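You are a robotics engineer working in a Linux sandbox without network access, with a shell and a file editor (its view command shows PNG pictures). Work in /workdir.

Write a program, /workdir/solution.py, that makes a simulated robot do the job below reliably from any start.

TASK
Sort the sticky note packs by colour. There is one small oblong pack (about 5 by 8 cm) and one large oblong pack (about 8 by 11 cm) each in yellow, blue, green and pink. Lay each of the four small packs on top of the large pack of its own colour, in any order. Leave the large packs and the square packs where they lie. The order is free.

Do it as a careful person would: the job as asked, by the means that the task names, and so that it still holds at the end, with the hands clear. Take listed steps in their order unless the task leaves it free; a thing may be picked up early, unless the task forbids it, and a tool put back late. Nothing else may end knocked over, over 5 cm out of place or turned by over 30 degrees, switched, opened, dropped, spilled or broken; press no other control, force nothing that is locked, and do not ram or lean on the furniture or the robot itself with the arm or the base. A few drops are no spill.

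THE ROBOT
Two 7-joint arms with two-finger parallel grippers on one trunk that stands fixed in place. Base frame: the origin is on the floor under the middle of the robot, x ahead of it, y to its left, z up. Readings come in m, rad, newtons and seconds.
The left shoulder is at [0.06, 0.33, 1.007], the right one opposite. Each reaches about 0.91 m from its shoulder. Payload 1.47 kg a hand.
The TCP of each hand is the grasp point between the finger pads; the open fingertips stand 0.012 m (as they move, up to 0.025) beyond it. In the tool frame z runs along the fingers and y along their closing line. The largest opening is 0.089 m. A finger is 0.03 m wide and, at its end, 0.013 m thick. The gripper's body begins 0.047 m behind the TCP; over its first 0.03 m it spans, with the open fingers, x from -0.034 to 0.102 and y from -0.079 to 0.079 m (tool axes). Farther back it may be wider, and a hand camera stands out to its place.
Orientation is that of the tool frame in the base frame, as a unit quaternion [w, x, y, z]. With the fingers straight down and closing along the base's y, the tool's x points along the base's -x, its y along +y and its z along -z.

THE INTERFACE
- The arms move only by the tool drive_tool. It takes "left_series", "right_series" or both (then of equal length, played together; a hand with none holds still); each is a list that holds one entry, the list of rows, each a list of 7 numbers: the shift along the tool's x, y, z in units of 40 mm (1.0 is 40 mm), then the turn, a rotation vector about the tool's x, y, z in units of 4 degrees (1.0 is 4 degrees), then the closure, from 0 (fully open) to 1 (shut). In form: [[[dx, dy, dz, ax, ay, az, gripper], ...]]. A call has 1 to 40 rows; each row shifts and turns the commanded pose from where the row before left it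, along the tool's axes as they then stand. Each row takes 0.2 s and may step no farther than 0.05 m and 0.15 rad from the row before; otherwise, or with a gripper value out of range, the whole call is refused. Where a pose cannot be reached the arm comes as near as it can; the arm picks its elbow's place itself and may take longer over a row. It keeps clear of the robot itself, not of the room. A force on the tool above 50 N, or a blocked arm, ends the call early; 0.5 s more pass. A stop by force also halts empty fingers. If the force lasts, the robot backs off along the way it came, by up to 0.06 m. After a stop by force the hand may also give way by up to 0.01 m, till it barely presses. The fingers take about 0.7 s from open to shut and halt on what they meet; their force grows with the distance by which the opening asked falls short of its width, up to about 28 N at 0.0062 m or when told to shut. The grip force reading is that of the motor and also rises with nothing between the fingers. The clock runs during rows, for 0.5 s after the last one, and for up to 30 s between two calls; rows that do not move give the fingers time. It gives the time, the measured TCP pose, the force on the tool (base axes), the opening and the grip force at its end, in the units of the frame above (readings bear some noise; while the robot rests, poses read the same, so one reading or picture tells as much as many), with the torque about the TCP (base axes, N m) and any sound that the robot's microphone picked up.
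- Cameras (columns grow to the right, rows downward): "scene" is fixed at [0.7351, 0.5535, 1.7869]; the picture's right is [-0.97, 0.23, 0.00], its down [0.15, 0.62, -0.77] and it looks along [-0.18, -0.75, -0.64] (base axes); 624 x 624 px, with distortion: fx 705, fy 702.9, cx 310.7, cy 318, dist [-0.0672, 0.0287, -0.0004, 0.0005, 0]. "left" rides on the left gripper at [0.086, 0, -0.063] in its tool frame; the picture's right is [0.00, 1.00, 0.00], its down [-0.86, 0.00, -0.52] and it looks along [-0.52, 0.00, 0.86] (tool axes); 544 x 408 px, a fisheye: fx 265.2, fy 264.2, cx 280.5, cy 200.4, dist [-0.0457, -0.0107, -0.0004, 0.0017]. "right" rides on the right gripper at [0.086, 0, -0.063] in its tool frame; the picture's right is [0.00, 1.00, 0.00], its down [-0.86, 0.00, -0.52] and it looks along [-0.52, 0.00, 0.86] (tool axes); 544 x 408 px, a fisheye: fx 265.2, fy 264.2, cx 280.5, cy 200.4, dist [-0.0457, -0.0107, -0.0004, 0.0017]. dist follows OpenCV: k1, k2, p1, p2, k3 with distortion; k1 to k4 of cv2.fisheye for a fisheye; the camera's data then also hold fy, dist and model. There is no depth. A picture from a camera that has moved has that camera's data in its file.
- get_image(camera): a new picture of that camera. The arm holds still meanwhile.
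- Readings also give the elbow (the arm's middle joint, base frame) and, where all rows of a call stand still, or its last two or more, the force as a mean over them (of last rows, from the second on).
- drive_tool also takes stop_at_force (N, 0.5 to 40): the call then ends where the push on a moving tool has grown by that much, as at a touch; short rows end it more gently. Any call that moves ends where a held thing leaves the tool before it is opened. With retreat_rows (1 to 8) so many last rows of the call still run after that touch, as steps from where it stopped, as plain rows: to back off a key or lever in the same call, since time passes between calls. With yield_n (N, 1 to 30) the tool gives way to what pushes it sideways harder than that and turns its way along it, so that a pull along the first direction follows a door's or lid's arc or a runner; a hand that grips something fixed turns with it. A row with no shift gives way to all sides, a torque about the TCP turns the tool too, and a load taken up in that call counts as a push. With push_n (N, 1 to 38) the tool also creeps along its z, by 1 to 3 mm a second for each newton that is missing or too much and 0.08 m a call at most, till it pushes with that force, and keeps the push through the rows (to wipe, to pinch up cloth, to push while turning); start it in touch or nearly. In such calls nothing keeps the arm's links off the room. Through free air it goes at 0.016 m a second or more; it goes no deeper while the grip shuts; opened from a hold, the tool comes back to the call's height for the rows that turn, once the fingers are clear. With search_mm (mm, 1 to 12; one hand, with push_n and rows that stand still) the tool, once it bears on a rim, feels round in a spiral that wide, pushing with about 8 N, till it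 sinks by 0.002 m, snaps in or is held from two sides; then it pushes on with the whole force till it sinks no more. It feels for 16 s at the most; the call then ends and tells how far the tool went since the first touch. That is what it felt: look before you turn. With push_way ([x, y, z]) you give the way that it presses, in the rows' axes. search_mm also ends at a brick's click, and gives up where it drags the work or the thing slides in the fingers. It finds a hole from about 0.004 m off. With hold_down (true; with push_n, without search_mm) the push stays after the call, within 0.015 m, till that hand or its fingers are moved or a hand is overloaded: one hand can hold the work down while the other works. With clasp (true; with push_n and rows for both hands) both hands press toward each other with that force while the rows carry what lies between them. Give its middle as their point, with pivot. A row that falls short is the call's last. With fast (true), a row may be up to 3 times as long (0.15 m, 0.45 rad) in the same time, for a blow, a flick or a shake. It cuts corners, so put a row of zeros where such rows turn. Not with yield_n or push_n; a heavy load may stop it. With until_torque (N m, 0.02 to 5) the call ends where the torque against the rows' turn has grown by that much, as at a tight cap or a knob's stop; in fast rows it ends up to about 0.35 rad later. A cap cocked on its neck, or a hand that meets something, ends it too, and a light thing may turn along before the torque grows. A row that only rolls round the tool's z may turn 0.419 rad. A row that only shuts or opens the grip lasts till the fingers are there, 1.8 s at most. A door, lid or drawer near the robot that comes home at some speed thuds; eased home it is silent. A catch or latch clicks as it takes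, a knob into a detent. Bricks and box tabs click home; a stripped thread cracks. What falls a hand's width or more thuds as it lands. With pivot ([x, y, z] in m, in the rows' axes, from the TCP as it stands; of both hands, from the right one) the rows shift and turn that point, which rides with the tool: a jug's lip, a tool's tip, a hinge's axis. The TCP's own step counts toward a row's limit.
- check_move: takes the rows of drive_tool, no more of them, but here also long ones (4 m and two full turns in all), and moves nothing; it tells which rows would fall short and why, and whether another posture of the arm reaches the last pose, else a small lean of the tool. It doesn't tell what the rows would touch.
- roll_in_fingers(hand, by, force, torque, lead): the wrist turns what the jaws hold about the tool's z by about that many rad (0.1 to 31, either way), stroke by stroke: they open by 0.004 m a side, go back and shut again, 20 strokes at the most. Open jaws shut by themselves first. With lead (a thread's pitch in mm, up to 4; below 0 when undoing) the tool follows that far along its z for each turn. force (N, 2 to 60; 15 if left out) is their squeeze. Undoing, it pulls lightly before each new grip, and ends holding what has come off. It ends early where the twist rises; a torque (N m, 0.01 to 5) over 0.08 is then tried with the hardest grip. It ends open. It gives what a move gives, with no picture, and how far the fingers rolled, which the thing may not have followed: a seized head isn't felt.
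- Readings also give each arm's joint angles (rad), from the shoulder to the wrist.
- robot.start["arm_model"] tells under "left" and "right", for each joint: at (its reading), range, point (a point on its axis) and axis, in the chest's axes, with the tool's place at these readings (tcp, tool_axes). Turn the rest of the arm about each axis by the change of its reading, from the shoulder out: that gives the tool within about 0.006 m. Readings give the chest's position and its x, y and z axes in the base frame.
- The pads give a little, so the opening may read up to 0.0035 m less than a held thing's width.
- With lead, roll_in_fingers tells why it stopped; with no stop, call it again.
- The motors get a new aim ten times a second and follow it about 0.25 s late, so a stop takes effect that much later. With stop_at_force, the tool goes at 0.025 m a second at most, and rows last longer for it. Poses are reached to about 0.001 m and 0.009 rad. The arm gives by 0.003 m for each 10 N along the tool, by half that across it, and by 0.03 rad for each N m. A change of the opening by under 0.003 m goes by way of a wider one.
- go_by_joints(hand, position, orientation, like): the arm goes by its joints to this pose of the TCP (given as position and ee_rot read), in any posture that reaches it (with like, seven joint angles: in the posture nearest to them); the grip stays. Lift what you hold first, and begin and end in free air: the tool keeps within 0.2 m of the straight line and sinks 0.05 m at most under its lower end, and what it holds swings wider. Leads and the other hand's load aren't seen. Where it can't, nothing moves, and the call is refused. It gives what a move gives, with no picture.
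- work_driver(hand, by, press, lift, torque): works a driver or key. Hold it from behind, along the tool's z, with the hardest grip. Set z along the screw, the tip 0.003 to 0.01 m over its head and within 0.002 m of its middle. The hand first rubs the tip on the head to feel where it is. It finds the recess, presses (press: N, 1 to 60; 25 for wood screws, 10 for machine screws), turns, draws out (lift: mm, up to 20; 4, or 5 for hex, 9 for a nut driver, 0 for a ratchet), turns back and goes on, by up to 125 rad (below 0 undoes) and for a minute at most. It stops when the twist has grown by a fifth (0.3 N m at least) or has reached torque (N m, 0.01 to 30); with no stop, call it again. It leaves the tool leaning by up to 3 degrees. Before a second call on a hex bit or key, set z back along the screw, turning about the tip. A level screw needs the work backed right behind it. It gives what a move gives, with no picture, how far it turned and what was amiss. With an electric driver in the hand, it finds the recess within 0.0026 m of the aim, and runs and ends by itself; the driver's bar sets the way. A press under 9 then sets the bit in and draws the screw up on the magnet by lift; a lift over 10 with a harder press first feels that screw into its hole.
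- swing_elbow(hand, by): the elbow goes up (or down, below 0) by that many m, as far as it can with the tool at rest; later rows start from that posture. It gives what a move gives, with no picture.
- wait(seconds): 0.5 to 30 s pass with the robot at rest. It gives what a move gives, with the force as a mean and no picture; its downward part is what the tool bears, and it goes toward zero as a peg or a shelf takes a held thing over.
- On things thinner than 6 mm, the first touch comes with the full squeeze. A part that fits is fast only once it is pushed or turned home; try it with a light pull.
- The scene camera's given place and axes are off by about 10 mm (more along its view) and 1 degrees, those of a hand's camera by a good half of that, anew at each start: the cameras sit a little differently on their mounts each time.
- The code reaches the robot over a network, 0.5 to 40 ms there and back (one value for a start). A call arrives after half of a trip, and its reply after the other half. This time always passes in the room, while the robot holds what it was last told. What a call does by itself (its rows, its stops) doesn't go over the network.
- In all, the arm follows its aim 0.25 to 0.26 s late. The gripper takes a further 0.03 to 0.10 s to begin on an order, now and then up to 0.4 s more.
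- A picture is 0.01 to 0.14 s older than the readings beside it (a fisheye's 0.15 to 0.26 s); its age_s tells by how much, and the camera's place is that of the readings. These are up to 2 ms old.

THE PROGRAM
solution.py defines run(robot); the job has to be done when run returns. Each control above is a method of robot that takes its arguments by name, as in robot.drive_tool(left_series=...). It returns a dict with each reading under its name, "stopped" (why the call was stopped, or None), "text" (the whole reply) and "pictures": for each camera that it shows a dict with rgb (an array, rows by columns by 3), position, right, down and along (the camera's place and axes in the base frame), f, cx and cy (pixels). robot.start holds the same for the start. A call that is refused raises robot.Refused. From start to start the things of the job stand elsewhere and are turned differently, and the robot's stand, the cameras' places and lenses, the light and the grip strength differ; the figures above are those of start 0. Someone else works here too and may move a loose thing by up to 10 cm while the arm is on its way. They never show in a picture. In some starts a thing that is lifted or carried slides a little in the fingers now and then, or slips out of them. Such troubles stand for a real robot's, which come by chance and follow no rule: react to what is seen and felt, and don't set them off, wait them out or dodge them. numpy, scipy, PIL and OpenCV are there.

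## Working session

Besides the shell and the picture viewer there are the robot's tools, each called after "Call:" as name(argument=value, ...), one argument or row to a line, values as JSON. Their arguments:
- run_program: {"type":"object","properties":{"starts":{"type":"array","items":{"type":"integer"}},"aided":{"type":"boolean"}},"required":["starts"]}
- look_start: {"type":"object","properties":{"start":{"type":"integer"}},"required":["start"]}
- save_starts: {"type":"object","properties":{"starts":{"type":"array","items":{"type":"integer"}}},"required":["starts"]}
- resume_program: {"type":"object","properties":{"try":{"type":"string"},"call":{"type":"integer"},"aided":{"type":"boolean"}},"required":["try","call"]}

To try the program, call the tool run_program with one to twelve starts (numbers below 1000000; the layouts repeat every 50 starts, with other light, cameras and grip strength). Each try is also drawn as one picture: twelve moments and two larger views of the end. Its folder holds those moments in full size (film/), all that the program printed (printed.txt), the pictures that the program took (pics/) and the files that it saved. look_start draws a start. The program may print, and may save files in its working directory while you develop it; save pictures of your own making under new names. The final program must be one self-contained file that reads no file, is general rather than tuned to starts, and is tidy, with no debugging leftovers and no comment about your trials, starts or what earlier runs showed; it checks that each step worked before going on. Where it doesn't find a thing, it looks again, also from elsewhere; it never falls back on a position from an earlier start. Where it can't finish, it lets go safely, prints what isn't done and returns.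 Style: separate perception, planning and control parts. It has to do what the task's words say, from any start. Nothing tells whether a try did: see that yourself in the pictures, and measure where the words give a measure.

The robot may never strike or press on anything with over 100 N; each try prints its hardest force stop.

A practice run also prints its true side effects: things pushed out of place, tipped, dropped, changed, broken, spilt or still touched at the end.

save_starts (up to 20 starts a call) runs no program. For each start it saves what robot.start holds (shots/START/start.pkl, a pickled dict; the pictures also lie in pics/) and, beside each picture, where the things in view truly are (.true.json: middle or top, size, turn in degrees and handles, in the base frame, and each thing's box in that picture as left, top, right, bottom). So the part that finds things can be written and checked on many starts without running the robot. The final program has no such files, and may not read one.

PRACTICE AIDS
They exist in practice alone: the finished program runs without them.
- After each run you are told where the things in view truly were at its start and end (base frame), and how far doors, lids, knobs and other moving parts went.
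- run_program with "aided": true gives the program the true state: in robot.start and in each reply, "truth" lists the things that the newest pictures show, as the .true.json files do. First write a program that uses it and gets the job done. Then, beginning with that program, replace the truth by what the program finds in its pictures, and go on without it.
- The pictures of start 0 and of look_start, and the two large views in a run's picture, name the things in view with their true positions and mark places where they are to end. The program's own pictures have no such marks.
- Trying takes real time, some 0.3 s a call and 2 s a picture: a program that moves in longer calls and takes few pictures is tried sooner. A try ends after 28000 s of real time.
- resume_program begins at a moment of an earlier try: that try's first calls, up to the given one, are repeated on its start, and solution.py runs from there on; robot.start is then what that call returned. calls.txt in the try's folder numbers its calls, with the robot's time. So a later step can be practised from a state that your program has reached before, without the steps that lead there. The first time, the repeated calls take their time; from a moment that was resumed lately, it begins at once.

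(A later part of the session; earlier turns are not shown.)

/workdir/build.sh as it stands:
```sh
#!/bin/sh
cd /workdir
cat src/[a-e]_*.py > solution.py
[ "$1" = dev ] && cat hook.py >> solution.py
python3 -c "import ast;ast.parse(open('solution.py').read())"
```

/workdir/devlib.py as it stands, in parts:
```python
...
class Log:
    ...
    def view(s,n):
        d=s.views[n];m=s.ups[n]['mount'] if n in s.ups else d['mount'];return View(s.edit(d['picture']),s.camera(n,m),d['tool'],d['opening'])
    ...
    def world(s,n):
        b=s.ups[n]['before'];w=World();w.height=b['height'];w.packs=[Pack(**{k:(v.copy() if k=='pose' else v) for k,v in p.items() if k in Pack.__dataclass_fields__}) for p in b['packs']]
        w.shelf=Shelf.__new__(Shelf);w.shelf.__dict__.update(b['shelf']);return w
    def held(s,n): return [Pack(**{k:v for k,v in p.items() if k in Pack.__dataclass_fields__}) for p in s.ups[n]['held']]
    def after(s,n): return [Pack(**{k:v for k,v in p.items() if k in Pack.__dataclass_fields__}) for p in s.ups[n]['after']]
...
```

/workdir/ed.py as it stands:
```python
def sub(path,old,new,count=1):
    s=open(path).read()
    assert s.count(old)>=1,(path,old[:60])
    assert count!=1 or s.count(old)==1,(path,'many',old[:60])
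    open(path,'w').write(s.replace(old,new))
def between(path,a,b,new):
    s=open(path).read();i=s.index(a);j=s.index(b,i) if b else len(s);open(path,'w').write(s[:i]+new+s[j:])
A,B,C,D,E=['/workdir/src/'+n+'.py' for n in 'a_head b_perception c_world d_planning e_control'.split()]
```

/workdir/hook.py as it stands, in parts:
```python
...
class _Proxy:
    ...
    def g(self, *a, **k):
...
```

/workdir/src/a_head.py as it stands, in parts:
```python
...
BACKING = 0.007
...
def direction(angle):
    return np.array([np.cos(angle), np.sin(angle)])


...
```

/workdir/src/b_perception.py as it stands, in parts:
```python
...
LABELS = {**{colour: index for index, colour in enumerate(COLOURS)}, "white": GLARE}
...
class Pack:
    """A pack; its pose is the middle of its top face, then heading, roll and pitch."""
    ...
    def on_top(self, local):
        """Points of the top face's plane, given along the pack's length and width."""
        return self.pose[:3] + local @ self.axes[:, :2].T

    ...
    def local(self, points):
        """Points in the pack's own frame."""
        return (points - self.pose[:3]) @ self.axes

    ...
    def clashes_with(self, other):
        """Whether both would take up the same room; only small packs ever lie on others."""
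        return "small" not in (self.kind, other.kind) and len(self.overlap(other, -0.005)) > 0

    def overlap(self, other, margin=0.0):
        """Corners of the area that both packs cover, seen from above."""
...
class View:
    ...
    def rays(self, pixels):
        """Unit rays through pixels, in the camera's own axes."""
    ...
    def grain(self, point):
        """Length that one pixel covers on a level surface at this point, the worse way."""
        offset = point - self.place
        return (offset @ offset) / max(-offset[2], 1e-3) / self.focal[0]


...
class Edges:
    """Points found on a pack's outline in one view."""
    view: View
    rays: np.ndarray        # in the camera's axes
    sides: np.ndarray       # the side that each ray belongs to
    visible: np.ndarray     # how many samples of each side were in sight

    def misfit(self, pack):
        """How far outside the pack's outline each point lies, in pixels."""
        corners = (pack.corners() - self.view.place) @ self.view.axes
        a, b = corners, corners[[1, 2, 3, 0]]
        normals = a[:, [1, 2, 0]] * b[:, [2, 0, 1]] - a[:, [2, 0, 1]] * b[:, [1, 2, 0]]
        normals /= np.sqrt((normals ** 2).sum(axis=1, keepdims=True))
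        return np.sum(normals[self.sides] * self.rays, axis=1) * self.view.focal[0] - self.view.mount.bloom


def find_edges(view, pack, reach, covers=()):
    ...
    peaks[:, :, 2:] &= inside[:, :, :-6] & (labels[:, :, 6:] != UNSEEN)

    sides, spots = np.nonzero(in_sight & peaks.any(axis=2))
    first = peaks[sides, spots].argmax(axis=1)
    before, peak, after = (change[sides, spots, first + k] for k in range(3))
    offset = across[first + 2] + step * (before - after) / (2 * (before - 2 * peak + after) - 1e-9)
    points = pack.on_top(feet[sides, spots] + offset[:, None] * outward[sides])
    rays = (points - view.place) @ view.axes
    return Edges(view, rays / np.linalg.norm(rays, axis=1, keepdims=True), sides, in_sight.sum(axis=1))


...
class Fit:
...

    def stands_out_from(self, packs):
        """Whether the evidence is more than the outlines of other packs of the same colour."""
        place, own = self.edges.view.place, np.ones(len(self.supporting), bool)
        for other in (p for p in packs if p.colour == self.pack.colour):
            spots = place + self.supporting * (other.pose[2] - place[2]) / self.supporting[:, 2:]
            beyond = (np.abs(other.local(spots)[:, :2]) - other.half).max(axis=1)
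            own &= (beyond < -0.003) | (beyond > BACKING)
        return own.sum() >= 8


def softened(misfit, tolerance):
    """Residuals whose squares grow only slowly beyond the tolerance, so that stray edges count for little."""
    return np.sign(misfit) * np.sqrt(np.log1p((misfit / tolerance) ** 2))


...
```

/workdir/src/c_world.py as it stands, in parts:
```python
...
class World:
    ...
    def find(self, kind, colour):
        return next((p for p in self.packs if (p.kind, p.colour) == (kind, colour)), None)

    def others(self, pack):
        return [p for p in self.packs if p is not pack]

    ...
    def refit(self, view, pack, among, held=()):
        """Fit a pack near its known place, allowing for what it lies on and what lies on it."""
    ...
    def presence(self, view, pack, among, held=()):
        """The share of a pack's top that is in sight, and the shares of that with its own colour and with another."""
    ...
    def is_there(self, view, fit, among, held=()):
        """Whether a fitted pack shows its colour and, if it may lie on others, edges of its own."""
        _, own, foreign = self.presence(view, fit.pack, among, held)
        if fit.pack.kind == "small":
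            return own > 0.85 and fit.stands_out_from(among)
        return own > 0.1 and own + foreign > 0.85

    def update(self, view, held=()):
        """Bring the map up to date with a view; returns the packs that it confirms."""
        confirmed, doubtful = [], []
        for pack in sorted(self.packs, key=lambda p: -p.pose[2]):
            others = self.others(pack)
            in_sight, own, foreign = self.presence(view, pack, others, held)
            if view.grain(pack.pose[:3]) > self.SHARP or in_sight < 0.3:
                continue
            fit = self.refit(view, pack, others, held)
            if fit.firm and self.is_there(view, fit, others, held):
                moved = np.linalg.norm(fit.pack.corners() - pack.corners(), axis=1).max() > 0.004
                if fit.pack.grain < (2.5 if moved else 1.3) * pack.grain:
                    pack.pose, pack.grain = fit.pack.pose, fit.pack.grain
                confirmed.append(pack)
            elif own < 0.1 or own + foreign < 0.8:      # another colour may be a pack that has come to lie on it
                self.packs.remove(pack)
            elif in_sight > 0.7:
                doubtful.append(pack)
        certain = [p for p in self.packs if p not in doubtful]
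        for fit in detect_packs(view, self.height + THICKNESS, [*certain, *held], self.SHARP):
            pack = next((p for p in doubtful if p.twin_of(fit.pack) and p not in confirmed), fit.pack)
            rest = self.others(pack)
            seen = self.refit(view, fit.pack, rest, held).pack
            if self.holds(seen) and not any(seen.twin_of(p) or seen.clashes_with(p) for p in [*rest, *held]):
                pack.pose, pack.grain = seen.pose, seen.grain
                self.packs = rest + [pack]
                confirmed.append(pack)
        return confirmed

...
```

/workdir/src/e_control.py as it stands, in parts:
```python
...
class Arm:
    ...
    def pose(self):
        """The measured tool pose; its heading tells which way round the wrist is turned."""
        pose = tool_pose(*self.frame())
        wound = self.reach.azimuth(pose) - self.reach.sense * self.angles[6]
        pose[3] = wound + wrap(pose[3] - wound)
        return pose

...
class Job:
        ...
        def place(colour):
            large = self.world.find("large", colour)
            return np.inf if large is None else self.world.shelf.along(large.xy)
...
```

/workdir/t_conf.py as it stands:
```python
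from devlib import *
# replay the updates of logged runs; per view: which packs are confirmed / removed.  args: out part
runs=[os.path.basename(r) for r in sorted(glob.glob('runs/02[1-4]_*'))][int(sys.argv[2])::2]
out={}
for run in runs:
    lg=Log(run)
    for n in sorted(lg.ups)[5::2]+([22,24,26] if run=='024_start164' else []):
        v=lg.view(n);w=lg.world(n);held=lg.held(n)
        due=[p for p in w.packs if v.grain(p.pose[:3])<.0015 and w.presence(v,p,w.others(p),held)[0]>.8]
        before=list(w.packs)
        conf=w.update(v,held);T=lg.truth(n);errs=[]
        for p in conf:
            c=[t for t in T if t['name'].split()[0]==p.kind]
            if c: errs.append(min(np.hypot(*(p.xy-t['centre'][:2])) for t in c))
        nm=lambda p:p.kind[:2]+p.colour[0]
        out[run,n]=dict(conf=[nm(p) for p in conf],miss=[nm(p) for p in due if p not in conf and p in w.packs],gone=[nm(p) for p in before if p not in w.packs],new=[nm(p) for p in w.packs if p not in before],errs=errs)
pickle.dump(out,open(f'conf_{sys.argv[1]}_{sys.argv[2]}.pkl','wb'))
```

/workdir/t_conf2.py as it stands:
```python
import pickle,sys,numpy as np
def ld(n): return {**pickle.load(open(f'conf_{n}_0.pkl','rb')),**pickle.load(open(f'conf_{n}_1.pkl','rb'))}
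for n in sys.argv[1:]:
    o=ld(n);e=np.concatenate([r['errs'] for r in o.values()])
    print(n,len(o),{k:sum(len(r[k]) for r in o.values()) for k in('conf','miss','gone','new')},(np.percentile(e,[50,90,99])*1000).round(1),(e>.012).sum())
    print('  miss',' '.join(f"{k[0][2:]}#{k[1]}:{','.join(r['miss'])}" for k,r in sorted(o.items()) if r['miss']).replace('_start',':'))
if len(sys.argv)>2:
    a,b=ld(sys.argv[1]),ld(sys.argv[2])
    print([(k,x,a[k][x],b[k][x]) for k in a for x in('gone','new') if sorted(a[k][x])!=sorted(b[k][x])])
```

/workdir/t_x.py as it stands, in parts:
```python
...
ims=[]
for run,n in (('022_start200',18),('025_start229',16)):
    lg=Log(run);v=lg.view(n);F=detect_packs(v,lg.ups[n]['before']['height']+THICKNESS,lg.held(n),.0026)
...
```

View /workdir/view/show.png

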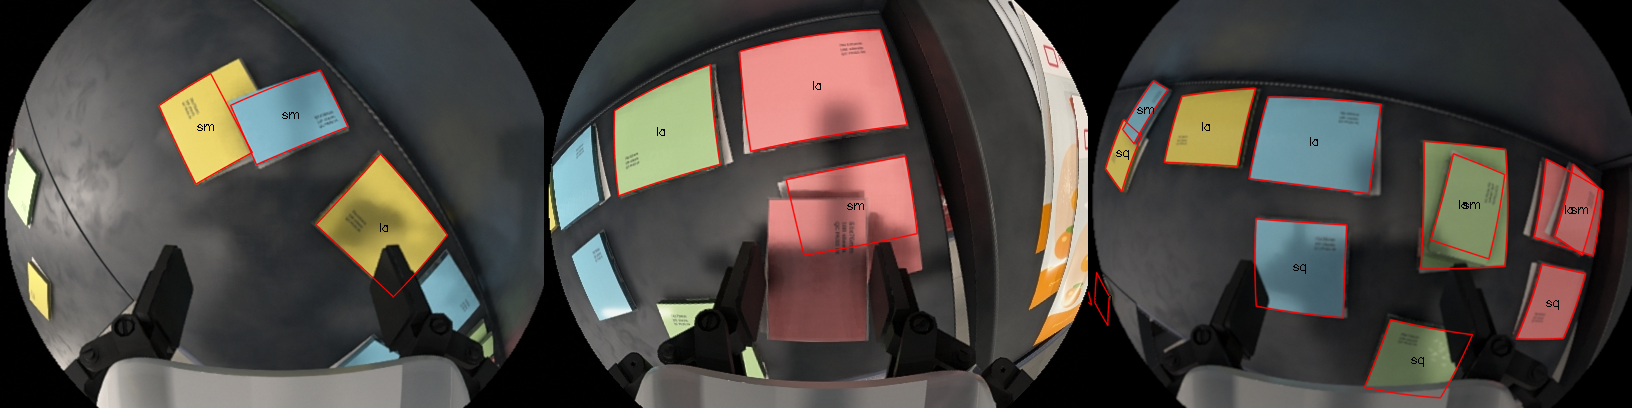

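```bash
cd /workdir && export OMP_NUM_THREADS=1 OPENBLAS_NUM_THREADS=1 && cat > t_false.py <<'E'
from devlib import *
import collections
# how many outline samples run on into the same colour, for true packs and for false small ones inside square packs
runs=[os.path.basename(r) for r in sorted(glob.glob('runs/02[2-6]_*')) if os.path.exists(r+'/log.pkl')][int(sys.argv[1])::4]
C=collections.defaultdict(list)
def count(w,v,f,among,held):
    pts=f.edges.unbounded
    if not len(pts): return 0
    free=np.ones(len(pts),bool)
    for o in [*among,*held]:
        if o.colour==f.pack.colour:
            u=v.place+(pts-v.place)*(o.pose[2]-v.place[2])/(pts-v.place)[:,2:]
            free&=(np.abs(o.local(u)[:,:2])-o.half).max(axis=1)>BACKING
    return int(free.sum())
for run in runs:
    lg=Log(run)
    for n in sorted(lg.ups)[2::2]:
        v=lg.view(n);w=lg.world(n);w.packs=lg.after(n);held=lg.held(n)
        for p in w.packs:
            o=w.others(p)
            if v.grain(p.pose[:3])>w.SHARP or w.presence(v,p,o,held)[0]<.3: continue
            f=w.refit(v,p,o,held)
            if not f.firm: continue
            C['true '+p.kind].append(count(w,v,f,o,held))
            if C['true '+p.kind][-1]>=3: print(run,n,p.kind,p.colour,C['true '+p.kind][-1])
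            if p.kind=='small':
                o2=[q for q in o if not(q.colour==p.colour and len(q.overlap(p)))]
                if len(o2)<len(o): C['on unknown'].append(count(w,v,w.refit(v,p,o2,held),o2,held))
            if p.kind=='square':
                k=n%4;h=p.heading+k*np.pi/2
                q=Pack(p.colour,'small',np.r_[p.xy+.0125*direction(h+np.pi/2),p.pose[2],h,0,0]);g=w.refit(v,q,o,held)
                if g.firm and w.is_there(v,g,o,held): C['false'].append(count(w,v,g,o,held))
for k,x in C.items(): print(k,np.bincount(np.minimum(x,10)))
E
python3 - <<'E'
from ed import *
sub(B,'''    visible: np.ndarray     # how many samples of each side were in sight
''','''    visible: np.ndarray     # how many samples of each side were in sight
    unbounded: np.ndarray   # points of the outline across which the pack's colour runs on without an edge
''')
sub(B,'''    return Edges(view, rays / np.linalg.norm(rays, axis=1, keepdims=True), sides, in_sight.sum(axis=1))
''','''    rays /= np.linalg.norm(rays, axis=1, keepdims=True)
    unbounded = in_sight & ~peaks.any(axis=2) & (labels == LABELS[pack.colour]).all(axis=2)
    return Edges(view, rays, sides, in_sight.sum(axis=1), pack.on_top(feet[unbounded]))
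''')
E
time (python3 t_false.py 0 & python3 t_false.py 1; wait)
```

```text
true square [191]
false [ 2  1  1  2  0  2  5 16 39 10 56]
true large [265]
true small [218]
on unknown [94 10  1  6  4  3  6  2  1  0  5]
true square [226   1]
false [ 3  0  1  1  4  3  5 22 56 17 61]
true large [292]
true small [238   1   1]
on unknown [91 12  3  3  3  3  4  2  0  2  7]
real	1m31.109s
user	2m42.662s
sys	0m1.696s
```

```bash
cd /workdir && export OMP_NUM_THREADS=1 OPENBLAS_NUM_THREADS=1 && python3 - <<'E'
from ed import *
between(B,'    def stands_out_from(self, packs):','def softened(','''    def _beyond(self, rays, packs):
        """For each of the packs that has the same colour, how far outside its outline each ray passes."""
        place, alike = self.edges.view.place, [p for p in packs if p.colour == self.pack.colour]
        distances = np.zeros((len(alike), len(rays)))
        for row, other in zip(distances, alike):
            spots = place + rays * (other.pose[2] - place[2]) / rays[:, 2:]
            row[:] = (np.abs(other.local(spots)[:, :2]) - other.half).max(axis=1)
        return distances

    def stands_out_from(self, packs):
        """Whether the evidence is more than the outlines of other packs."""
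        beyond = self._beyond(self.supporting, packs)
        return ((beyond < -0.003) | (beyond > BACKING)).all(axis=0).sum() >= 8

    def overflows(self, packs):
        """Whether the colour runs on past the outline with no other pack there, as on a part of a larger pack."""
        beyond = self._beyond(self.edges.unbounded - self.edges.view.place, packs)
        return (beyond > BACKING).all(axis=0).sum() >= 3


''')
sub(C,'''        """Whether a fitted pack shows its colour and, if it may lie on others, edges of its own."""
        _, own, foreign = self.presence(view, fit.pack, among, held)
''','''        """Whether a fitted pack shows its colour, no more than that, and, if it may lie on others, edges of its own."""
        _, own, foreign = self.presence(view, fit.pack, among, held)
        if fit.overflows([*among, *held]):
            return False
'''.replace('''Whether a fitted pack shows its colour, no more than that, and, if it may lie on others, edges of its own.''','''Whether a fitted pack shows its colour, just within its outline; a small one also needs edges of its own.'''))
sub(C,'''            rest = self.others(pack)
            seen =''','''            rest = [p for p in self.others(pack) if not (p in doubtful and p.clashes_with(fit.pack))]
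            seen =''')
E
sed -n '/def update/,/return confirmed/p' src/c_world.py; cat > t_false2.py <<'E'
from devlib import *
# plant wrong kinds in the map of a survey and see whether the following views put them right
for run in ('022_start200','025_start251','025_start229'):
    lg=Log(run);ns=sorted(lg.ups);w=lg.world(ns[6]);w.packs=lg.after(ns[5])
    sq=min((p for p in w.packs if p.kind=='square' and p.colour=='yellow'),key=lambda p:np.linalg.norm(p.xy-w.find('small','blue').xy))
    la=w.find('large','blue');sy=w.find('small','yellow')
    w.packs=[p for p in w.packs if p not in(sq,la,sy)]
    w.packs+=[Pack('yellow','small',np.r_[sq.xy+.0125*direction(sq.heading+np.pi/2),sq.pose[2],sq.heading,0,0],sq.grain),Pack('blue','square',np.r_[la.xy+.013*direction(la.heading),la.pose[2:]],la.grain)]
    for n in ns[:6]:
        c=w.update(lg.view(n));near=lambda q:[p.kind[:2]+p.colour[0]+('+' if p in c else '') for p in w.packs if np.linalg.norm(p.xy-q.xy)<.03]
        print(run,n,near(sq),near(la),near(sy))
E
python3 t_false2.py
```

```text
    def update(self, view, held=()):
        """Bring the map up to date with a view; returns the packs that it confirms."""
        confirmed, doubtful = [], []
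        for pack in sorted(self.packs, key=lambda p: -p.pose[2]):
            others = self.others(pack)
            in_sight, own, foreign = self.presence(view, pack, others, held)
            if view.grain(pack.pose[:3]) > self.SHARP or in_sight < 0.3:
                continue
            fit = self.refit(view, pack, others, held)
            if fit.firm and self.is_there(view, fit, others, held):
                moved = np.linalg.norm(fit.pack.corners() - pack.corners(), axis=1).max() > 0.004
                if fit.pack.grain < (2.5 if moved else 1.3) * pack.grain:
                    pack.pose, pack.grain = fit.pack.pose, fit.pack.grain
                confirmed.append(pack)
            elif own < 0.1 or own + foreign < 0.8:      # another colour may be a pack that has come to lie on it
                self.packs.remove(pack)
            elif in_sight > 0.7:
                doubtful.append(pack)
        certain = [p for p in self.packs if p not in doubtful]
        for fit in detect_packs(view, self.height + THICKNESS, [*certain, *held], self.SHARP):
            pack = next((p for p in doubtful if p.twin_of(fit.pack) and p not in confirmed), fit.pack)
            rest = [p for p in self.others(pack) if not (p in doubtful and p.clashes_with(fit.pack))]
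            seen = self.refit(view, fit.pack, rest, held).pack
            if self.holds(seen) and not any(seen.twin_of(p) or seen.clashes_with(p) for p in [*rest, *held]):
                pack.pose, pack.grain = seen.pose, seen.grain
                self.packs = rest + [pack]
                confirmed.append(pack)
        return confirmed
022_start200 3 ['smy'] ['lab+'] []
022_start200 4 ['smy'] ['lab+'] []
022_start200 5 ['smy'] ['lab+'] []
022_start200 6 ['smy'] ['lab+'] []
022_start200 7 ['smy', 'sqy+'] ['lab'] []
022_start200 8 ['smy', 'sqy'] ['lab'] []
025_start251 3 ['smy'] ['lab+'] []
025_start251 4 ['smy'] ['lab+'] []
025_start251 5 ['smy'] ['lab+'] []
025_start251 6 ['smy'] ['lab+'] []
025_start251 7 ['smy', 'sqy+'] ['lab+'] []
025_start251 8 ['smy', 'sqy'] ['lab'] []
025_start229 3 ['smy'] ['lab+'] []
025_start229 4 ['smy'] ['lab+'] []
025_start229 5 ['smy'] ['lab+'] []
025_start229 6 ['smy'] ['lab+'] []
025_start229 7 ['smy', 'sqy+'] ['lab+'] []
025_start229 8 ['smy', 'sqy'] ['lab'] []
```

```bash
cd /workdir && export OMP_NUM_THREADS=1 OPENBLAS_NUM_THREADS=1 && sed -i "s#for r in sorted(glob.glob('runs/02\[1-4\]_\*'))\]#for r in sorted(glob.glob('runs/02[1-4]_*')) if os.path.exists(r+'/log.pkl')]#" t_conf.py && sed -i "s#def ld(n): return \(.*\)#def ld(n): return {k:v for k,v in \1.items() if k[0]!='023_start214'}#" t_conf2.py && time (python3 t_conf.py c 0 & python3 t_conf.py c 1; wait); python3 t_conf2.py b c; ./build.sh dev; awk 'length>120{print FILENAME": "FNR}' src/*.py
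```

```text
b 402 {'conf': 1972, 'miss': 1, 'gone': 3, 'new': 132} [  2.6   4.  127.6] 28
  miss 1:156#24:smb
c 402 {'conf': 1971, 'miss': 2, 'gone': 3, 'new': 132} [  2.6   4.  127.6] 28
  miss 1:156#24:smb 4:275#14:smg
[]
real	1m38.415s
user	3m0.425s
sys	0m2.614s
```

Call:
run_program(
  starts=[254,58,258,259,260,261],
  aided=true,
)

```text
start 254: the program ran to its end; ended at 236 s after 180 calls; force stops 0; side effects: none; picture: runs/027_start254/film.png
truly, at the start (base frame, m): small sticky note pack middle [0.507, 0.57, 0.925], turned 115.0 degrees; large sticky note pack middle [0.737, 0.394, 0.925], turned -84.0 degrees; small sticky note pack middle [0.749, 0.516, 0.933], turned -18.0 degrees; large sticky note pack middle [0.738, 0.272, 0.925], turned -85.0 degrees; small sticky note pack middle [0.743, 0.617, 0.925], turned -4.0 degrees; large sticky note pack middle [0.716, 0.141, 0.925], turned 2.0 degrees; small sticky note pack middle [0.312, 0.674, 0.925], turned 122.0 degrees; large sticky note pack middle [0.732, 0.019, 0.925], turned -94.0 degrees; square sticky note pack middle [0.437, 0.709, 0.925], turned -73.0 degrees; square sticky note pack middle [0.691, 0.55, 0.925], turned -105.0 degrees; square sticky note pack middle [0.565, 0.149, 0.925], turned -94.0 degrees; square sticky note pack middle [0.419, 0.832, 0.925], turned -111.0 degrees; face mask pouch middle [0.586, -0.188, 1.003], turned -94.0 degrees; square sticky note pack middle [0.633, 0.267, 0.925], turned -81.0 degrees; square sticky note pack middle [0.635, 0.019, 0.925], turned -93.0 degrees; face mask pouch middle [0.637, -0.171, 0.998], turned -92.0 degrees
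truly, at the end (base frame, m): small sticky note pack middle [0.741, 0.393, 0.935], turned 6.0 degrees; large sticky note pack middle [0.737, 0.394, 0.925], turned -84.0 degrees; small sticky note pack middle [0.738, 0.274, 0.935], turned 4.0 degrees; large sticky note pack middle [0.739, 0.272, 0.925], turned -85.0 degrees; small sticky note pack middle [0.713, 0.139, 0.935], turned 3.0 degrees; large sticky note pack middle [0.717, 0.141, 0.925], turned 2.0 degrees; small sticky note pack middle [0.731, 0.014, 0.935], turned -14.0 degrees; large sticky note pack middle [0.732, 0.019, 0.925], turned -94.0 degrees; arm sleeve pack middle [0.586, -0.482, 1.035], turned -93.0 degrees; arm sleeve pack middle [0.61, -0.426, 1.016], turned -92.0 degrees; arm sleeve pack middle [0.633, -0.436, 0.998], turned -96.0 degrees; face mask pouch middle [0.593, -0.296, 1.001], turned -98.0 degrees; arm sleeve pack middle [0.667, -0.621, 1.045], turned -85.0 degrees; arm sleeve pack middle [0.666, -0.601, 1.024], turned -91.0 degrees; arm sleeve pack middle [0.662, -0.592, 1.002], turned -88.0 degrees; square sticky note pack middle [0.437, 0.709, 0.925], turned -73.0 degrees
Done: each small pack lies on the large pack of its colour.
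t=236s cpu=40s calls=180 views=25 h=0.9208

start 58: the program ran to its end; ended at 274 s after 202 calls; force stops 0; side effects: none; picture: runs/027_start58/film.png
truly, at the start (base frame, m): small sticky note pack middle [0.392, 0.604, 0.925], turned -157.0 degrees; large sticky note pack middle [0.673, 0.406, 0.925], turned -14.0 degrees; small sticky note pack middle [0.699, 0.516, 0.933], turned -18.0 degrees; large sticky note pack middle [0.688, 0.272, 0.925], turned -86.0 degrees; small sticky note pack middle [0.693, 0.617, 0.925], turned -4.0 degrees; large sticky note pack middle [0.686, 0.138, 0.925], turned -93.0 degrees; small sticky note pack middle [0.204, 0.717, 0.925], turned -144.0 degrees; large sticky note pack middle [0.682, 0.019, 0.925], turned -94.0 degrees; square sticky note pack middle [0.388, 0.709, 0.925], turned -73.0 degrees; square sticky note pack middle [0.641, 0.55, 0.925], turned -105.0 degrees; face mask pouch middle [0.536, -0.188, 1.003], turned -94.0 degrees; square sticky note pack middle [0.515, 0.149, 0.925], turned -94.0 degrees; square sticky note pack middle [0.369, 0.832, 0.925], turned -111.0 degrees; face mask pouch middle [0.587, -0.171, 0.998], turned -92.0 degrees; square sticky note pack middle [0.585, 0.019, 0.925], turned -93.0 degrees; square sticky note pack middle [0.583, 0.267, 0.925], turned -81.0 degrees
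truly, at the end (base frame, m): small sticky note pack middle [0.671, 0.407, 0.935], turned 157.0 degrees; large sticky note pack middle [0.673, 0.406, 0.925], turned -14.0 degrees; small sticky note pack middle [0.69, 0.273, 0.935], turned 4.0 degrees; large sticky note pack middle [0.689, 0.272, 0.925], turned -85.0 degrees; small sticky note pack middle [0.685, 0.138, 0.935], turned -10.0 degrees; large sticky note pack middle [0.686, 0.137, 0.925], turned -93.0 degrees; small sticky note pack middle [0.683, 0.019, 0.935], turned 166.0 degrees; large sticky note pack middle [0.682, 0.019, 0.925], turned -94.0 degrees; arm sleeve pack middle [0.536, -0.482, 1.035], turned -93.0 degrees; arm sleeve pack middle [0.56, -0.426, 1.016], turned -92.0 degrees; arm sleeve pack middle [0.583, -0.436, 0.998], turned -96.0 degrees; arm sleeve pack middle [0.616, -0.621, 1.045], turned -85.0 degrees; arm sleeve pack middle [0.616, -0.601, 1.024], turned -91.0 degrees; face mask pouch middle [0.542, -0.296, 1.001], turned -98.0 degrees; arm sleeve pack middle [0.612, -0.592, 1.002], turned -88.0 degrees; face mask pouch middle [0.638, -0.393, 0.985], turned -90.0 degrees
Done: each small pack lies on the large pack of its colour.
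t=274s cpu=55s calls=202 views=26 h=0.9211

start 258: the program ran to its end; ended at 226 s after 182 calls; force stops 0; side effects: none; picture: runs/027_start258/film.png
truly, at the start (base frame, m): small sticky note pack middle [0.392, 0.604, 0.925], turned -157.0 degrees; large sticky note pack middle [0.673, 0.406, 0.925], turned -14.0 degrees; small sticky note pack middle [0.699, 0.516, 0.933], turned -18.0 degrees; large sticky note pack middle [0.688, 0.272, 0.925], turned -86.0 degrees; small sticky note pack middle [0.693, 0.617, 0.925], turned -4.0 degrees; large sticky note pack middle [0.686, 0.138, 0.925], turned -93.0 degrees; small sticky note pack middle [0.204, 0.717, 0.925], turned -144.0 degrees; large sticky note pack middle [0.682, 0.019, 0.925], turned -94.0 degrees; square sticky note pack middle [0.515, 0.149, 0.925], turned -94.0 degrees; square sticky note pack middle [0.585, 0.019, 0.925], turned -93.0 degrees; face mask pouch middle [0.536, -0.188, 1.003], turned -94.0 degrees; bottle cap middle [0.495, 0.047, 0.826], turned -90.0 degrees; bottle cap middle [0.495, 0.111, 0.826], turned -85.0 degrees; face mask pouch middle [0.587, -0.171, 0.998], turned -92.0 degrees; bottle cap middle [0.495, 0.174, 0.826], turned -94.0 degrees; face mask pouch middle [0.626, -0.178, 0.996], turned -93.0 degrees
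truly, at the end (base frame, m): small sticky note pack middle [0.673, 0.406, 0.935], turned 156.0 degrees; large sticky note pack middle [0.673, 0.406, 0.925], turned -14.0 degrees; small sticky note pack middle [0.688, 0.274, 0.935], turned 4.0 degrees; large sticky note pack middle [0.688, 0.272, 0.925], turned -85.0 degrees; small sticky note pack middle [0.685, 0.138, 0.935], turned -10.0 degrees; large sticky note pack middle [0.686, 0.138, 0.925], turned -93.0 degrees; small sticky note pack middle [0.683, 0.017, 0.935], turned 166.0 degrees; large sticky note pack middle [0.682, 0.019, 0.925], turned -94.0 degrees; arm sleeve pack middle [0.536, -0.482, 1.035], turned -93.0 degrees; arm sleeve pack middle [0.56, -0.426, 1.016], turned -92.0 degrees; arm sleeve pack middle [0.583, -0.436, 0.998], turned -96.0 degrees; arm sleeve pack middle [0.616, -0.621, 1.045], turned -85.0 degrees; arm sleeve pack middle [0.616, -0.601, 1.024], turned -91.0 degrees; face mask pouch middle [0.542, -0.296, 1.001], turned -98.0 degrees; arm sleeve pack middle [0.612, -0.592, 1.002], turned -88.0 degrees; arm sleeve pack middle [0.616, -0.6, 0.981], turned -92.0 degrees
Done: each small pack lies on the large pack of its colour.
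t=226s cpu=38s calls=182 views=25 h=0.9208

start 259: the program ran to its end; ended at 234 s after 187 calls; force stops 0; side effects: none; picture: runs/027_start259/film.png
truly, at the start (base frame, m): small sticky note pack middle [0.398, 0.582, 0.925], turned -61.0 degrees; large sticky note pack middle [0.687, 0.394, 0.925], turned -84.0 degrees; small sticky note pack middle [0.699, 0.516, 0.933], turned -18.0 degrees; large sticky note pack middle [0.688, 0.272, 0.925], turned -85.0 degrees; small sticky note pack middle [0.693, 0.617, 0.925], turned -4.0 degrees; large sticky note pack middle [0.686, 0.138, 0.925], turned -93.0 degrees; small sticky note pack middle [0.234, 0.671, 0.925], turned 82.0 degrees; large sticky note pack middle [0.682, 0.019, 0.925], turned -94.0 degrees; square sticky note pack middle [0.387, 0.709, 0.925], turned -73.0 degrees; square sticky note pack middle [0.515, 0.149, 0.925], turned -94.0 degrees; face mask pouch middle [0.536, -0.188, 1.003], turned -94.0 degrees; square sticky note pack middle [0.585, 0.019, 0.925], turned -93.0 degrees; square sticky note pack middle [0.641, 0.55, 0.925], turned -105.0 degrees; square sticky note pack middle [0.369, 0.832, 0.925], turned -111.0 degrees; face mask pouch middle [0.587, -0.171, 0.998], turned -92.0 degrees; face mask pouch middle [0.626, -0.178, 0.996], turned -93.0 degrees
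truly, at the end (base frame, m): small sticky note pack middle [0.684, 0.393, 0.935], turned -174.0 degrees; large sticky note pack middle [0.687, 0.393, 0.925], turned -84.0 degrees; small sticky note pack middle [0.688, 0.276, 0.935], turned 4.0 degrees; large sticky note pack middle [0.689, 0.272, 0.925], turned -86.0 degrees; small sticky note pack middle [0.685, 0.139, 0.935], turned -7.0 degrees; large sticky note pack middle [0.686, 0.138, 0.925], turned -93.0 degrees; small sticky note pack middle [0.681, 0.014, 0.935], turned -15.0 degrees; large sticky note pack middle [0.682, 0.019, 0.925], turned -94.0 degrees; arm sleeve pack middle [0.536, -0.482, 1.035], turned -93.0 degrees; arm sleeve pack middle [0.56, -0.426, 1.016], turned -92.0 degrees; arm sleeve pack middle [0.583, -0.436, 0.998], turned -96.0 degrees; arm sleeve pack middle [0.617, -0.621, 1.045], turned -85.0 degrees; arm sleeve pack middle [0.616, -0.601, 1.024], turned -91.0 degrees; face mask pouch middle [0.543, -0.296, 1.001], turned -98.0 degrees; arm sleeve pack middle [0.612, -0.592, 1.002], turned -88.0 degrees; face mask pouch middle [0.638, -0.393, 0.985], turned -90.0 degrees
Done: each small pack lies on the large pack of its colour.
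t=234s cpu=39s calls=187 views=25 h=0.9200

start 260: the program ran to its end; ended at 223 s after 167 calls; force stops 0; side effects: none; picture: runs/027_start260/film.png
truly, at the start (base frame, m): small sticky note pack middle [0.562, -0.139, 0.925], turned -127.0 degrees; large sticky note pack middle [0.683, -0.529, 0.925], turned 39.0 degrees; small sticky note pack middle [0.789, -0.483, 0.933], turned -63.0 degrees; large sticky note pack middle [0.609, -0.648, 0.925], turned -130.0 degrees; small sticky note pack middle [0.878, -0.356, 0.925], turned -65.0 degrees; large sticky note pack middle [0.512, -0.741, 0.925], turned -138.0 degrees; small sticky note pack middle [0.593, 0.023, 0.925], turned -30.0 degrees; large sticky note pack middle [0.425, -0.822, 0.925], turned -139.0 degrees; square sticky note pack middle [0.399, -0.612, 0.925], turned -139.0 degrees; square sticky note pack middle [0.531, -0.577, 0.925], turned -126.0 degrees; bottle cap middle [0.448, -0.535, 0.826], turned -134.0 degrees; bottle cap middle [0.493, -0.49, 0.826], turned -136.0 degrees; bottle cap middle [0.403, -0.58, 0.826], turned -139.0 degrees; bottle cap middle [0.537, -0.445, 0.826], turned -132.0 degrees; bottle cap middle [0.358, -0.625, 0.826], turned -130.0 degrees; square sticky note pack middle [0.356, -0.754, 0.925], turned -138.0 degrees
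truly, at the end (base frame, m): small sticky note pack middle [0.682, -0.528, 0.935], turned 129.0 degrees; large sticky note pack middle [0.683, -0.529, 0.925], turned 39.0 degrees; small sticky note pack middle [0.609, -0.646, 0.935], turned -40.0 degrees; large sticky note pack middle [0.609, -0.648, 0.925], turned -130.0 degrees; small sticky note pack middle [0.51, -0.738, 0.935], turned -48.0 degrees; large sticky note pack middle [0.512, -0.741, 0.925], turned -138.0 degrees; small sticky note pack middle [0.421, -0.826, 0.935], turned -59.0 degrees; large sticky note pack middle [0.426, -0.823, 0.925], turned -139.0 degrees; square sticky note pack middle [0.399, -0.612, 0.925], turned -139.0 degrees; square sticky note pack middle [0.531, -0.577, 0.925], turned -126.0 degrees; bottle cap middle [0.448, -0.535, 0.826], turned -134.0 degrees; square sticky note pack middle [0.356, -0.754, 0.925], turned -138.0 degrees; bottle cap middle [0.403, -0.58, 0.826], turned -139.0 degrees; bottle cap middle [0.493, -0.49, 0.826], turned -136.0 degrees; bottle cap middle [0.358, -0.625, 0.826], turned -130.0 degrees; bottle cap middle [0.537, -0.445, 0.826], turned -132.0 degrees
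Done: each small pack lies on the large pack of its colour.
t=223s cpu=42s calls=167 views=25 h=0.9196

start 261: the program ran to its end; ended at 271 s after 225 calls; force stops 0; side effects: none; picture: runs/027_start261/film.png
truly, at the start (base frame, m): small sticky note pack middle [0.326, 0.571, 0.925], turned -91.0 degrees; large sticky note pack middle [0.687, 0.393, 0.925], turned -84.0 degrees; small sticky note pack middle [0.699, 0.516, 0.933], turned -18.0 degrees; large sticky note pack middle [0.688, 0.272, 0.925], turned -86.0 degrees; small sticky note pack middle [0.693, 0.617, 0.925], turned -4.0 degrees; large sticky note pack middle [0.671, 0.146, 0.925], turned 171.0 degrees; small sticky note pack middle [0.272, 0.689, 0.925], turned 171.0 degrees; large sticky note pack middle [0.682, 0.019, 0.925], turned -94.0 degrees; square sticky note pack middle [0.515, 0.149, 0.925], turned -94.0 degrees; square sticky note pack middle [0.585, 0.019, 0.925], turned -93.0 degrees; face mask pouch middle [0.536, -0.188, 1.003], turned -94.0 degrees; face mask pouch middle [0.587, -0.171, 0.998], turned -92.0 degrees; face mask pouch middle [0.626, -0.178, 0.996], turned -93.0 degrees; square sticky note pack middle [0.583, 0.267, 0.925], turned -81.0 degrees; square sticky note pack middle [0.388, 0.709, 0.925], turned -73.0 degrees; face mask pouch middle [0.542, -0.296, 1.001], turned -98.0 degrees
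truly, at the end (base frame, m): small sticky note pack middle [0.686, 0.393, 0.935], turned -174.0 degrees; large sticky note pack middle [0.687, 0.393, 0.925], turned -84.0 degrees; small sticky note pack middle [0.688, 0.275, 0.935], turned 5.0 degrees; large sticky note pack middle [0.689, 0.272, 0.925], turned -86.0 degrees; small sticky note pack middle [0.673, 0.144, 0.935], turned 5.0 degrees; large sticky note pack middle [0.671, 0.146, 0.925], turned 171.0 degrees; small sticky note pack middle [0.683, 0.018, 0.935], turned 165.0 degrees; large sticky note pack middle [0.682, 0.019, 0.925], turned -94.0 degrees; arm sleeve pack middle [0.536, -0.482, 1.035], turned -93.0 degrees; arm sleeve pack middle [0.56, -0.426, 1.016], turned -92.0 degrees; arm sleeve pack middle [0.583, -0.436, 0.998], turned -96.0 degrees; arm sleeve pack middle [0.616, -0.621, 1.045], turned -85.0 degrees; arm sleeve pack middle [0.616, -0.601, 1.024], turned -91.0 degrees; face mask pouch middle [0.542, -0.296, 1.001], turned -98.0 degrees; arm sleeve pack middle [0.612, -0.592, 1.002], turned -88.0 degrees; face mask pouch middle [0.638, -0.393, 0.985], turned -90.0 degrees
pink: the fingers did not close on the pack
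green: the pack slipped out of the fingers
Done: each small pack lies on the large pack of its colour.
t=271s cpu=44s calls=225 views=29 h=0.9207
```

Call:
save_starts(
  starts=[300,301,302,303,304,305,306,307,308,309,310,311,312,313,315,316,317,318,319,320],
)

```text
shots/300: start.pkl, pics/000_scene.true.json, pics/000_right.true.json, pics/000_left.true.json
shots/301: start.pkl, pics/000_scene.true.json, pics/000_right.true.json, pics/000_left.true.json
shots/302: start.pkl, pics/000_scene.true.json, pics/000_right.true.json, pics/000_left.true.json
shots/303: start.pkl, pics/000_scene.true.json, pics/000_right.true.json, pics/000_left.true.json
shots/304: start.pkl, pics/000_scene.true.json, pics/000_right.true.json, pics/000_left.true.json
shots/305: start.pkl, pics/000_scene.true.json, pics/000_right.true.json, pics/000_left.true.json
shots/306: start.pkl, pics/000_scene.true.json, pics/000_right.true.json, pics/000_left.true.json
shots/307: start.pkl, pics/000_scene.true.json, pics/000_right.true.json, pics/000_left.true.json
shots/308: start.pkl, pics/000_scene.true.json, pics/000_right.true.json, pics/000_left.true.json
shots/309: start.pkl, pics/000_scene.true.json, pics/000_right.true.json, pics/000_left.true.json
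shots/310: start.pkl, pics/000_scene.true.json, pics/000_right.true.json, pics/000_left.true.json
shots/311: start.pkl, pics/000_scene.true.json, pics/000_right.true.json, pics/000_left.true.json
shots/312: start.pkl, pics/000_scene.true.json, pics/000_right.true.json, pics/000_left.true.json
shots/313: start.pkl, pics/000_scene.true.json, pics/000_right.true.json, pics/000_left.true.json
shots/315: start.pkl, pics/000_scene.true.json, pics/000_right.true.json, pics/000_left.true.json
shots/316: start.pkl, pics/000_scene.true.json, pics/000_right.true.json, pics/000_left.true.json
shots/317: start.pkl, pics/000_scene.true.json, pics/000_right.true.json, pics/000_left.true.json
shots/318: start.pkl, pics/000_scene.true.json, pics/000_right.true.json, pics/000_left.true.json
shots/319: start.pkl, pics/000_scene.true.json, pics/000_right.true.json, pics/000_left.true.json
shots/320: start.pkl, pics/000_scene.true.json, pics/000_right.true.json, pics/000_left.true.json
```

Call:
save_starts(
  starts=[321,322,323,324,325,326,327,328,329,350,351,352,353,354,355,356,357,358,359,360],
)

```text
shots/321: start.pkl, pics/000_scene.true.json, pics/000_right.true.json, pics/000_left.true.json
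shots/322: start.pkl, pics/000_scene.true.json, pics/000_right.true.json, pics/000_left.true.json
shots/323: start.pkl, pics/000_scene.true.json, pics/000_right.true.json, pics/000_left.true.json
shots/324: start.pkl, pics/000_scene.true.json, pics/000_right.true.json, pics/000_left.true.json
shots/325: start.pkl, pics/000_scene.true.json, pics/000_right.true.json, pics/000_left.true.json
shots/326: start.pkl, pics/000_scene.true.json, pics/000_right.true.json, pics/000_left.true.json
shots/327: start.pkl, pics/000_scene.true.json, pics/000_right.true.json, pics/000_left.true.json
shots/328: start.pkl, pics/000_scene.true.json, pics/000_right.true.json, pics/000_left.true.json
shots/329: start.pkl, pics/000_scene.true.json, pics/000_right.true.json, pics/000_left.true.json
shots/350: start.pkl, pics/000_scene.true.json, pics/000_right.true.json, pics/000_left.true.json
shots/351: start.pkl, pics/000_scene.true.json, pics/000_right.true.json, pics/000_left.true.json
shots/352: start.pkl, pics/000_scene.true.json, pics/000_right.true.json, pics/000_left.true.json
shots/353: start.pkl, pics/000_scene.true.json, pics/000_right.true.json, pics/000_left.true.json
shots/354: start.pkl, pics/000_scene.true.json, pics/000_right.true.json, pics/000_left.true.json
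shots/355: start.pkl, pics/000_scene.true.json, pics/000_right.true.json, pics/000_left.true.json
shots/356: start.pkl, pics/000_scene.true.json, pics/000_right.true.json, pics/000_left.true.json
shots/357: start.pkl, pics/000_scene.true.json, pics/000_right.true.json, pics/000_left.true.json
shots/358: start.pkl, pics/000_scene.true.json, pics/000_right.true.json, pics/000_left.true.json
shots/359: start.pkl, pics/000_scene.true.json, pics/000_right.true.json, pics/000_left.true.json
shots/360: start.pkl, pics/000_scene.true.json, pics/000_right.true.json, pics/000_left.true.json
```

Call:
save_starts(
  starts=[361,362,363,364,365,366,367,368,369,370,371,372,373,374,375,376,377,378,379,400],
)

```text
shots/361: start.pkl, pics/000_scene.true.json, pics/000_right.true.json, pics/000_left.true.json
shots/362: start.pkl, pics/000_scene.true.json, pics/000_right.true.json, pics/000_left.true.json
shots/363: start.pkl, pics/000_scene.true.json, pics/000_right.true.json, pics/000_left.true.json
shots/364: start.pkl, pics/000_scene.true.json, pics/000_right.true.json, pics/000_left.true.json
shots/365: start.pkl, pics/000_scene.true.json, pics/000_right.true.json, pics/000_left.true.json
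shots/366: start.pkl, pics/000_scene.true.json, pics/000_right.true.json, pics/000_left.true.json
shots/367: start.pkl, pics/000_scene.true.json, pics/000_right.true.json, pics/000_left.true.json
shots/368: start.pkl, pics/000_scene.true.json, pics/000_right.true.json, pics/000_left.true.json
shots/369: start.pkl, pics/000_scene.true.json, pics/000_right.true.json, pics/000_left.true.json
shots/370: start.pkl, pics/000_scene.true.json, pics/000_right.true.json, pics/000_left.true.json
shots/371: start.pkl, pics/000_scene.true.json, pics/000_right.true.json, pics/000_left.true.json
shots/372: start.pkl, pics/000_scene.true.json, pics/000_right.true.json, pics/000_left.true.json
shots/373: start.pkl, pics/000_scene.true.json, pics/000_right.true.json, pics/000_left.true.json
shots/374: start.pkl, pics/000_scene.true.json, pics/000_right.true.json, pics/000_left.true.json
shots/375: start.pkl, pics/000_scene.true.json, pics/000_right.true.json, pics/000_left.true.json
shots/376: start.pkl, pics/000_scene.true.json, pics/000_right.true.json, pics/000_left.true.json
shots/377: start.pkl, pics/000_scene.true.json, pics/000_right.true.json, pics/000_left.true.json
shots/378: start.pkl, pics/000_scene.true.json, pics/000_right.true.json, pics/000_left.true.json
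shots/379: start.pkl, pics/000_scene.true.json, pics/000_right.true.json, pics/000_left.true.json
shots/400: start.pkl, pics/000_scene.true.json, pics/000_right.true.json, pics/000_left.true.json
```

Call:
save_starts(
  starts=[401,402,403,404,405,406,407,408,409,410,411,412,413,414,415,416,417,418,419,420],
)

```text
shots/401: start.pkl, pics/000_scene.true.json, pics/000_right.true.json, pics/000_left.true.json
shots/402: start.pkl, pics/000_scene.true.json, pics/000_right.true.json, pics/000_left.true.json
shots/403: start.pkl, pics/000_scene.true.json, pics/000_right.true.json, pics/000_left.true.json
shots/404: start.pkl, pics/000_scene.true.json, pics/000_right.true.json, pics/000_left.true.json
shots/405: start.pkl, pics/000_scene.true.json, pics/000_right.true.json, pics/000_left.true.json
shots/406: start.pkl, pics/000_scene.true.json, pics/000_right.true.json, pics/000_left.true.json
shots/407: start.pkl, pics/000_scene.true.json, pics/000_right.true.json, pics/000_left.true.json
shots/408: start.pkl, pics/000_scene.true.json, pics/000_right.true.json, pics/000_left.true.json
shots/409: start.pkl, pics/000_scene.true.json, pics/000_right.true.json, pics/000_left.true.json
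shots/410: start.pkl, pics/000_scene.true.json, pics/000_right.true.json, pics/000_left.true.json
shots/411: start.pkl, pics/000_scene.true.json, pics/000_right.true.json, pics/000_left.true.json
shots/412: start.pkl, pics/000_scene.true.json, pics/000_right.true.json, pics/000_left.true.json
shots/413: start.pkl, pics/000_scene.true.json, pics/000_right.true.json, pics/000_left.true.json
shots/414: start.pkl, pics/000_scene.true.json, pics/000_right.true.json, pics/000_left.true.json
shots/415: start.pkl, pics/000_scene.true.json, pics/000_right.true.json, pics/000_left.true.json
shots/416: start.pkl, pics/000_scene.true.json, pics/000_right.true.json, pics/000_left.true.json
shots/417: start.pkl, pics/000_scene.true.json, pics/000_right.true.json, pics/000_left.true.json
shots/418: start.pkl, pics/000_scene.true.json, pics/000_right.true.json, pics/000_left.true.json
shots/419: start.pkl, pics/000_scene.true.json, pics/000_right.true.json, pics/000_left.true.json
shots/420: start.pkl, pics/000_scene.true.json, pics/000_right.true.json, pics/000_left.true.json
```

Call:
save_starts(
  starts=[421,422,423,424,425,426,427,428,429,450,451,452,453,454,455,456,457,458,459,460],
)

```text
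shots/421: start.pkl, pics/000_scene.true.json, pics/000_right.true.json, pics/000_left.true.json
shots/422: start.pkl, pics/000_scene.true.json, pics/000_right.true.json, pics/000_left.true.json
shots/423: start.pkl, pics/000_scene.true.json, pics/000_right.true.json, pics/000_left.true.json
shots/424: start.pkl, pics/000_scene.true.json, pics/000_right.true.json, pics/000_left.true.json
shots/425: start.pkl, pics/000_scene.true.json, pics/000_right.true.json, pics/000_left.true.json
shots/426: start.pkl, pics/000_scene.true.json, pics/000_right.true.json, pics/000_left.true.json
shots/427: start.pkl, pics/000_scene.true.json, pics/000_right.true.json, pics/000_left.true.json
shots/428: start.pkl, pics/000_scene.true.json, pics/000_right.true.json, pics/000_left.true.json
shots/429: start.pkl, pics/000_scene.true.json, pics/000_right.true.json, pics/000_left.true.json
shots/450: start.pkl, pics/000_scene.true.json, pics/000_right.true.json, pics/000_left.true.json
shots/451: start.pkl, pics/000_scene.true.json, pics/000_right.true.json, pics/000_left.true.json
shots/452: start.pkl, pics/000_scene.true.json, pics/000_right.true.json, pics/000_left.true.json
shots/453: start.pkl, pics/000_scene.true.json, pics/000_right.true.json, pics/000_left.true.json
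shots/454: start.pkl, pics/000_scene.true.json, pics/000_right.true.json, pics/000_left.true.json
shots/455: start.pkl, pics/000_scene.true.json, pics/000_right.true.json, pics/000_left.true.json
shots/456: start.pkl, pics/000_scene.true.json, pics/000_right.true.json, pics/000_left.true.json
shots/457: start.pkl, pics/000_scene.true.json, pics/000_right.true.json, pics/000_left.true.json
shots/458: start.pkl, pics/000_scene.true.json, pics/000_right.true.json, pics/000_left.true.json
shots/459: start.pkl, pics/000_scene.true.json, pics/000_right.true.json, pics/000_left.true.json
shots/460: start.pkl, pics/000_scene.true.json, pics/000_right.true.json, pics/000_left.true.json
```

Call:
save_starts(
  starts=[461,462,463,464,465,466,467,468,469,470,471,472,473,474,475,476,477,478,479,254],
)

```text
shots/461: start.pkl, pics/000_scene.true.json, pics/000_right.true.json, pics/000_left.true.json
shots/462: start.pkl, pics/000_scene.true.json, pics/000_right.true.json, pics/000_left.true.json
shots/463: start.pkl, pics/000_scene.true.json, pics/000_right.true.json, pics/000_left.true.json
shots/464: start.pkl, pics/000_scene.true.json, pics/000_right.true.json, pics/000_left.true.json
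shots/465: start.pkl, pics/000_scene.true.json, pics/000_right.true.json, pics/000_left.true.json
shots/466: start.pkl, pics/000_scene.true.json, pics/000_right.true.json, pics/000_left.true.json
shots/467: start.pkl, pics/000_scene.true.json, pics/000_right.true.json, pics/000_left.true.json
shots/468: start.pkl, pics/000_scene.true.json, pics/000_right.true.json, pics/000_left.true.json
shots/469: start.pkl, pics/000_scene.true.json, pics/000_right.true.json, pics/000_left.true.json
shots/470: start.pkl, pics/000_scene.true.json, pics/000_right.true.json, pics/000_left.true.json
shots/471: start.pkl, pics/000_scene.true.json, pics/000_right.true.json, pics/000_left.true.json
shots/472: start.pkl, pics/000_scene.true.json, pics/000_right.true.json, pics/000_left.true.json
shots/473: start.pkl, pics/000_scene.true.json, pics/000_right.true.json, pics/000_left.true.json
shots/474: start.pkl, pics/000_scene.true.json, pics/000_right.true.json, pics/000_left.true.json
shots/475: start.pkl, pics/000_scene.true.json, pics/000_right.true.json, pics/000_left.true.json
shots/476: start.pkl, pics/000_scene.true.json, pics/000_right.true.json, pics/000_left.true.json
shots/477: start.pkl, pics/000_scene.true.json, pics/000_right.true.json, pics/000_left.true.json
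shots/478: start.pkl, pics/000_scene.true.json, pics/000_right.true.json, pics/000_left.true.json
shots/479: start.pkl, pics/000_scene.true.json, pics/000_right.true.json, pics/000_left.true.json
shots/254: start.pkl, pics/000_scene.true.json, pics/000_right.true.json, pics/000_left.true.json
```

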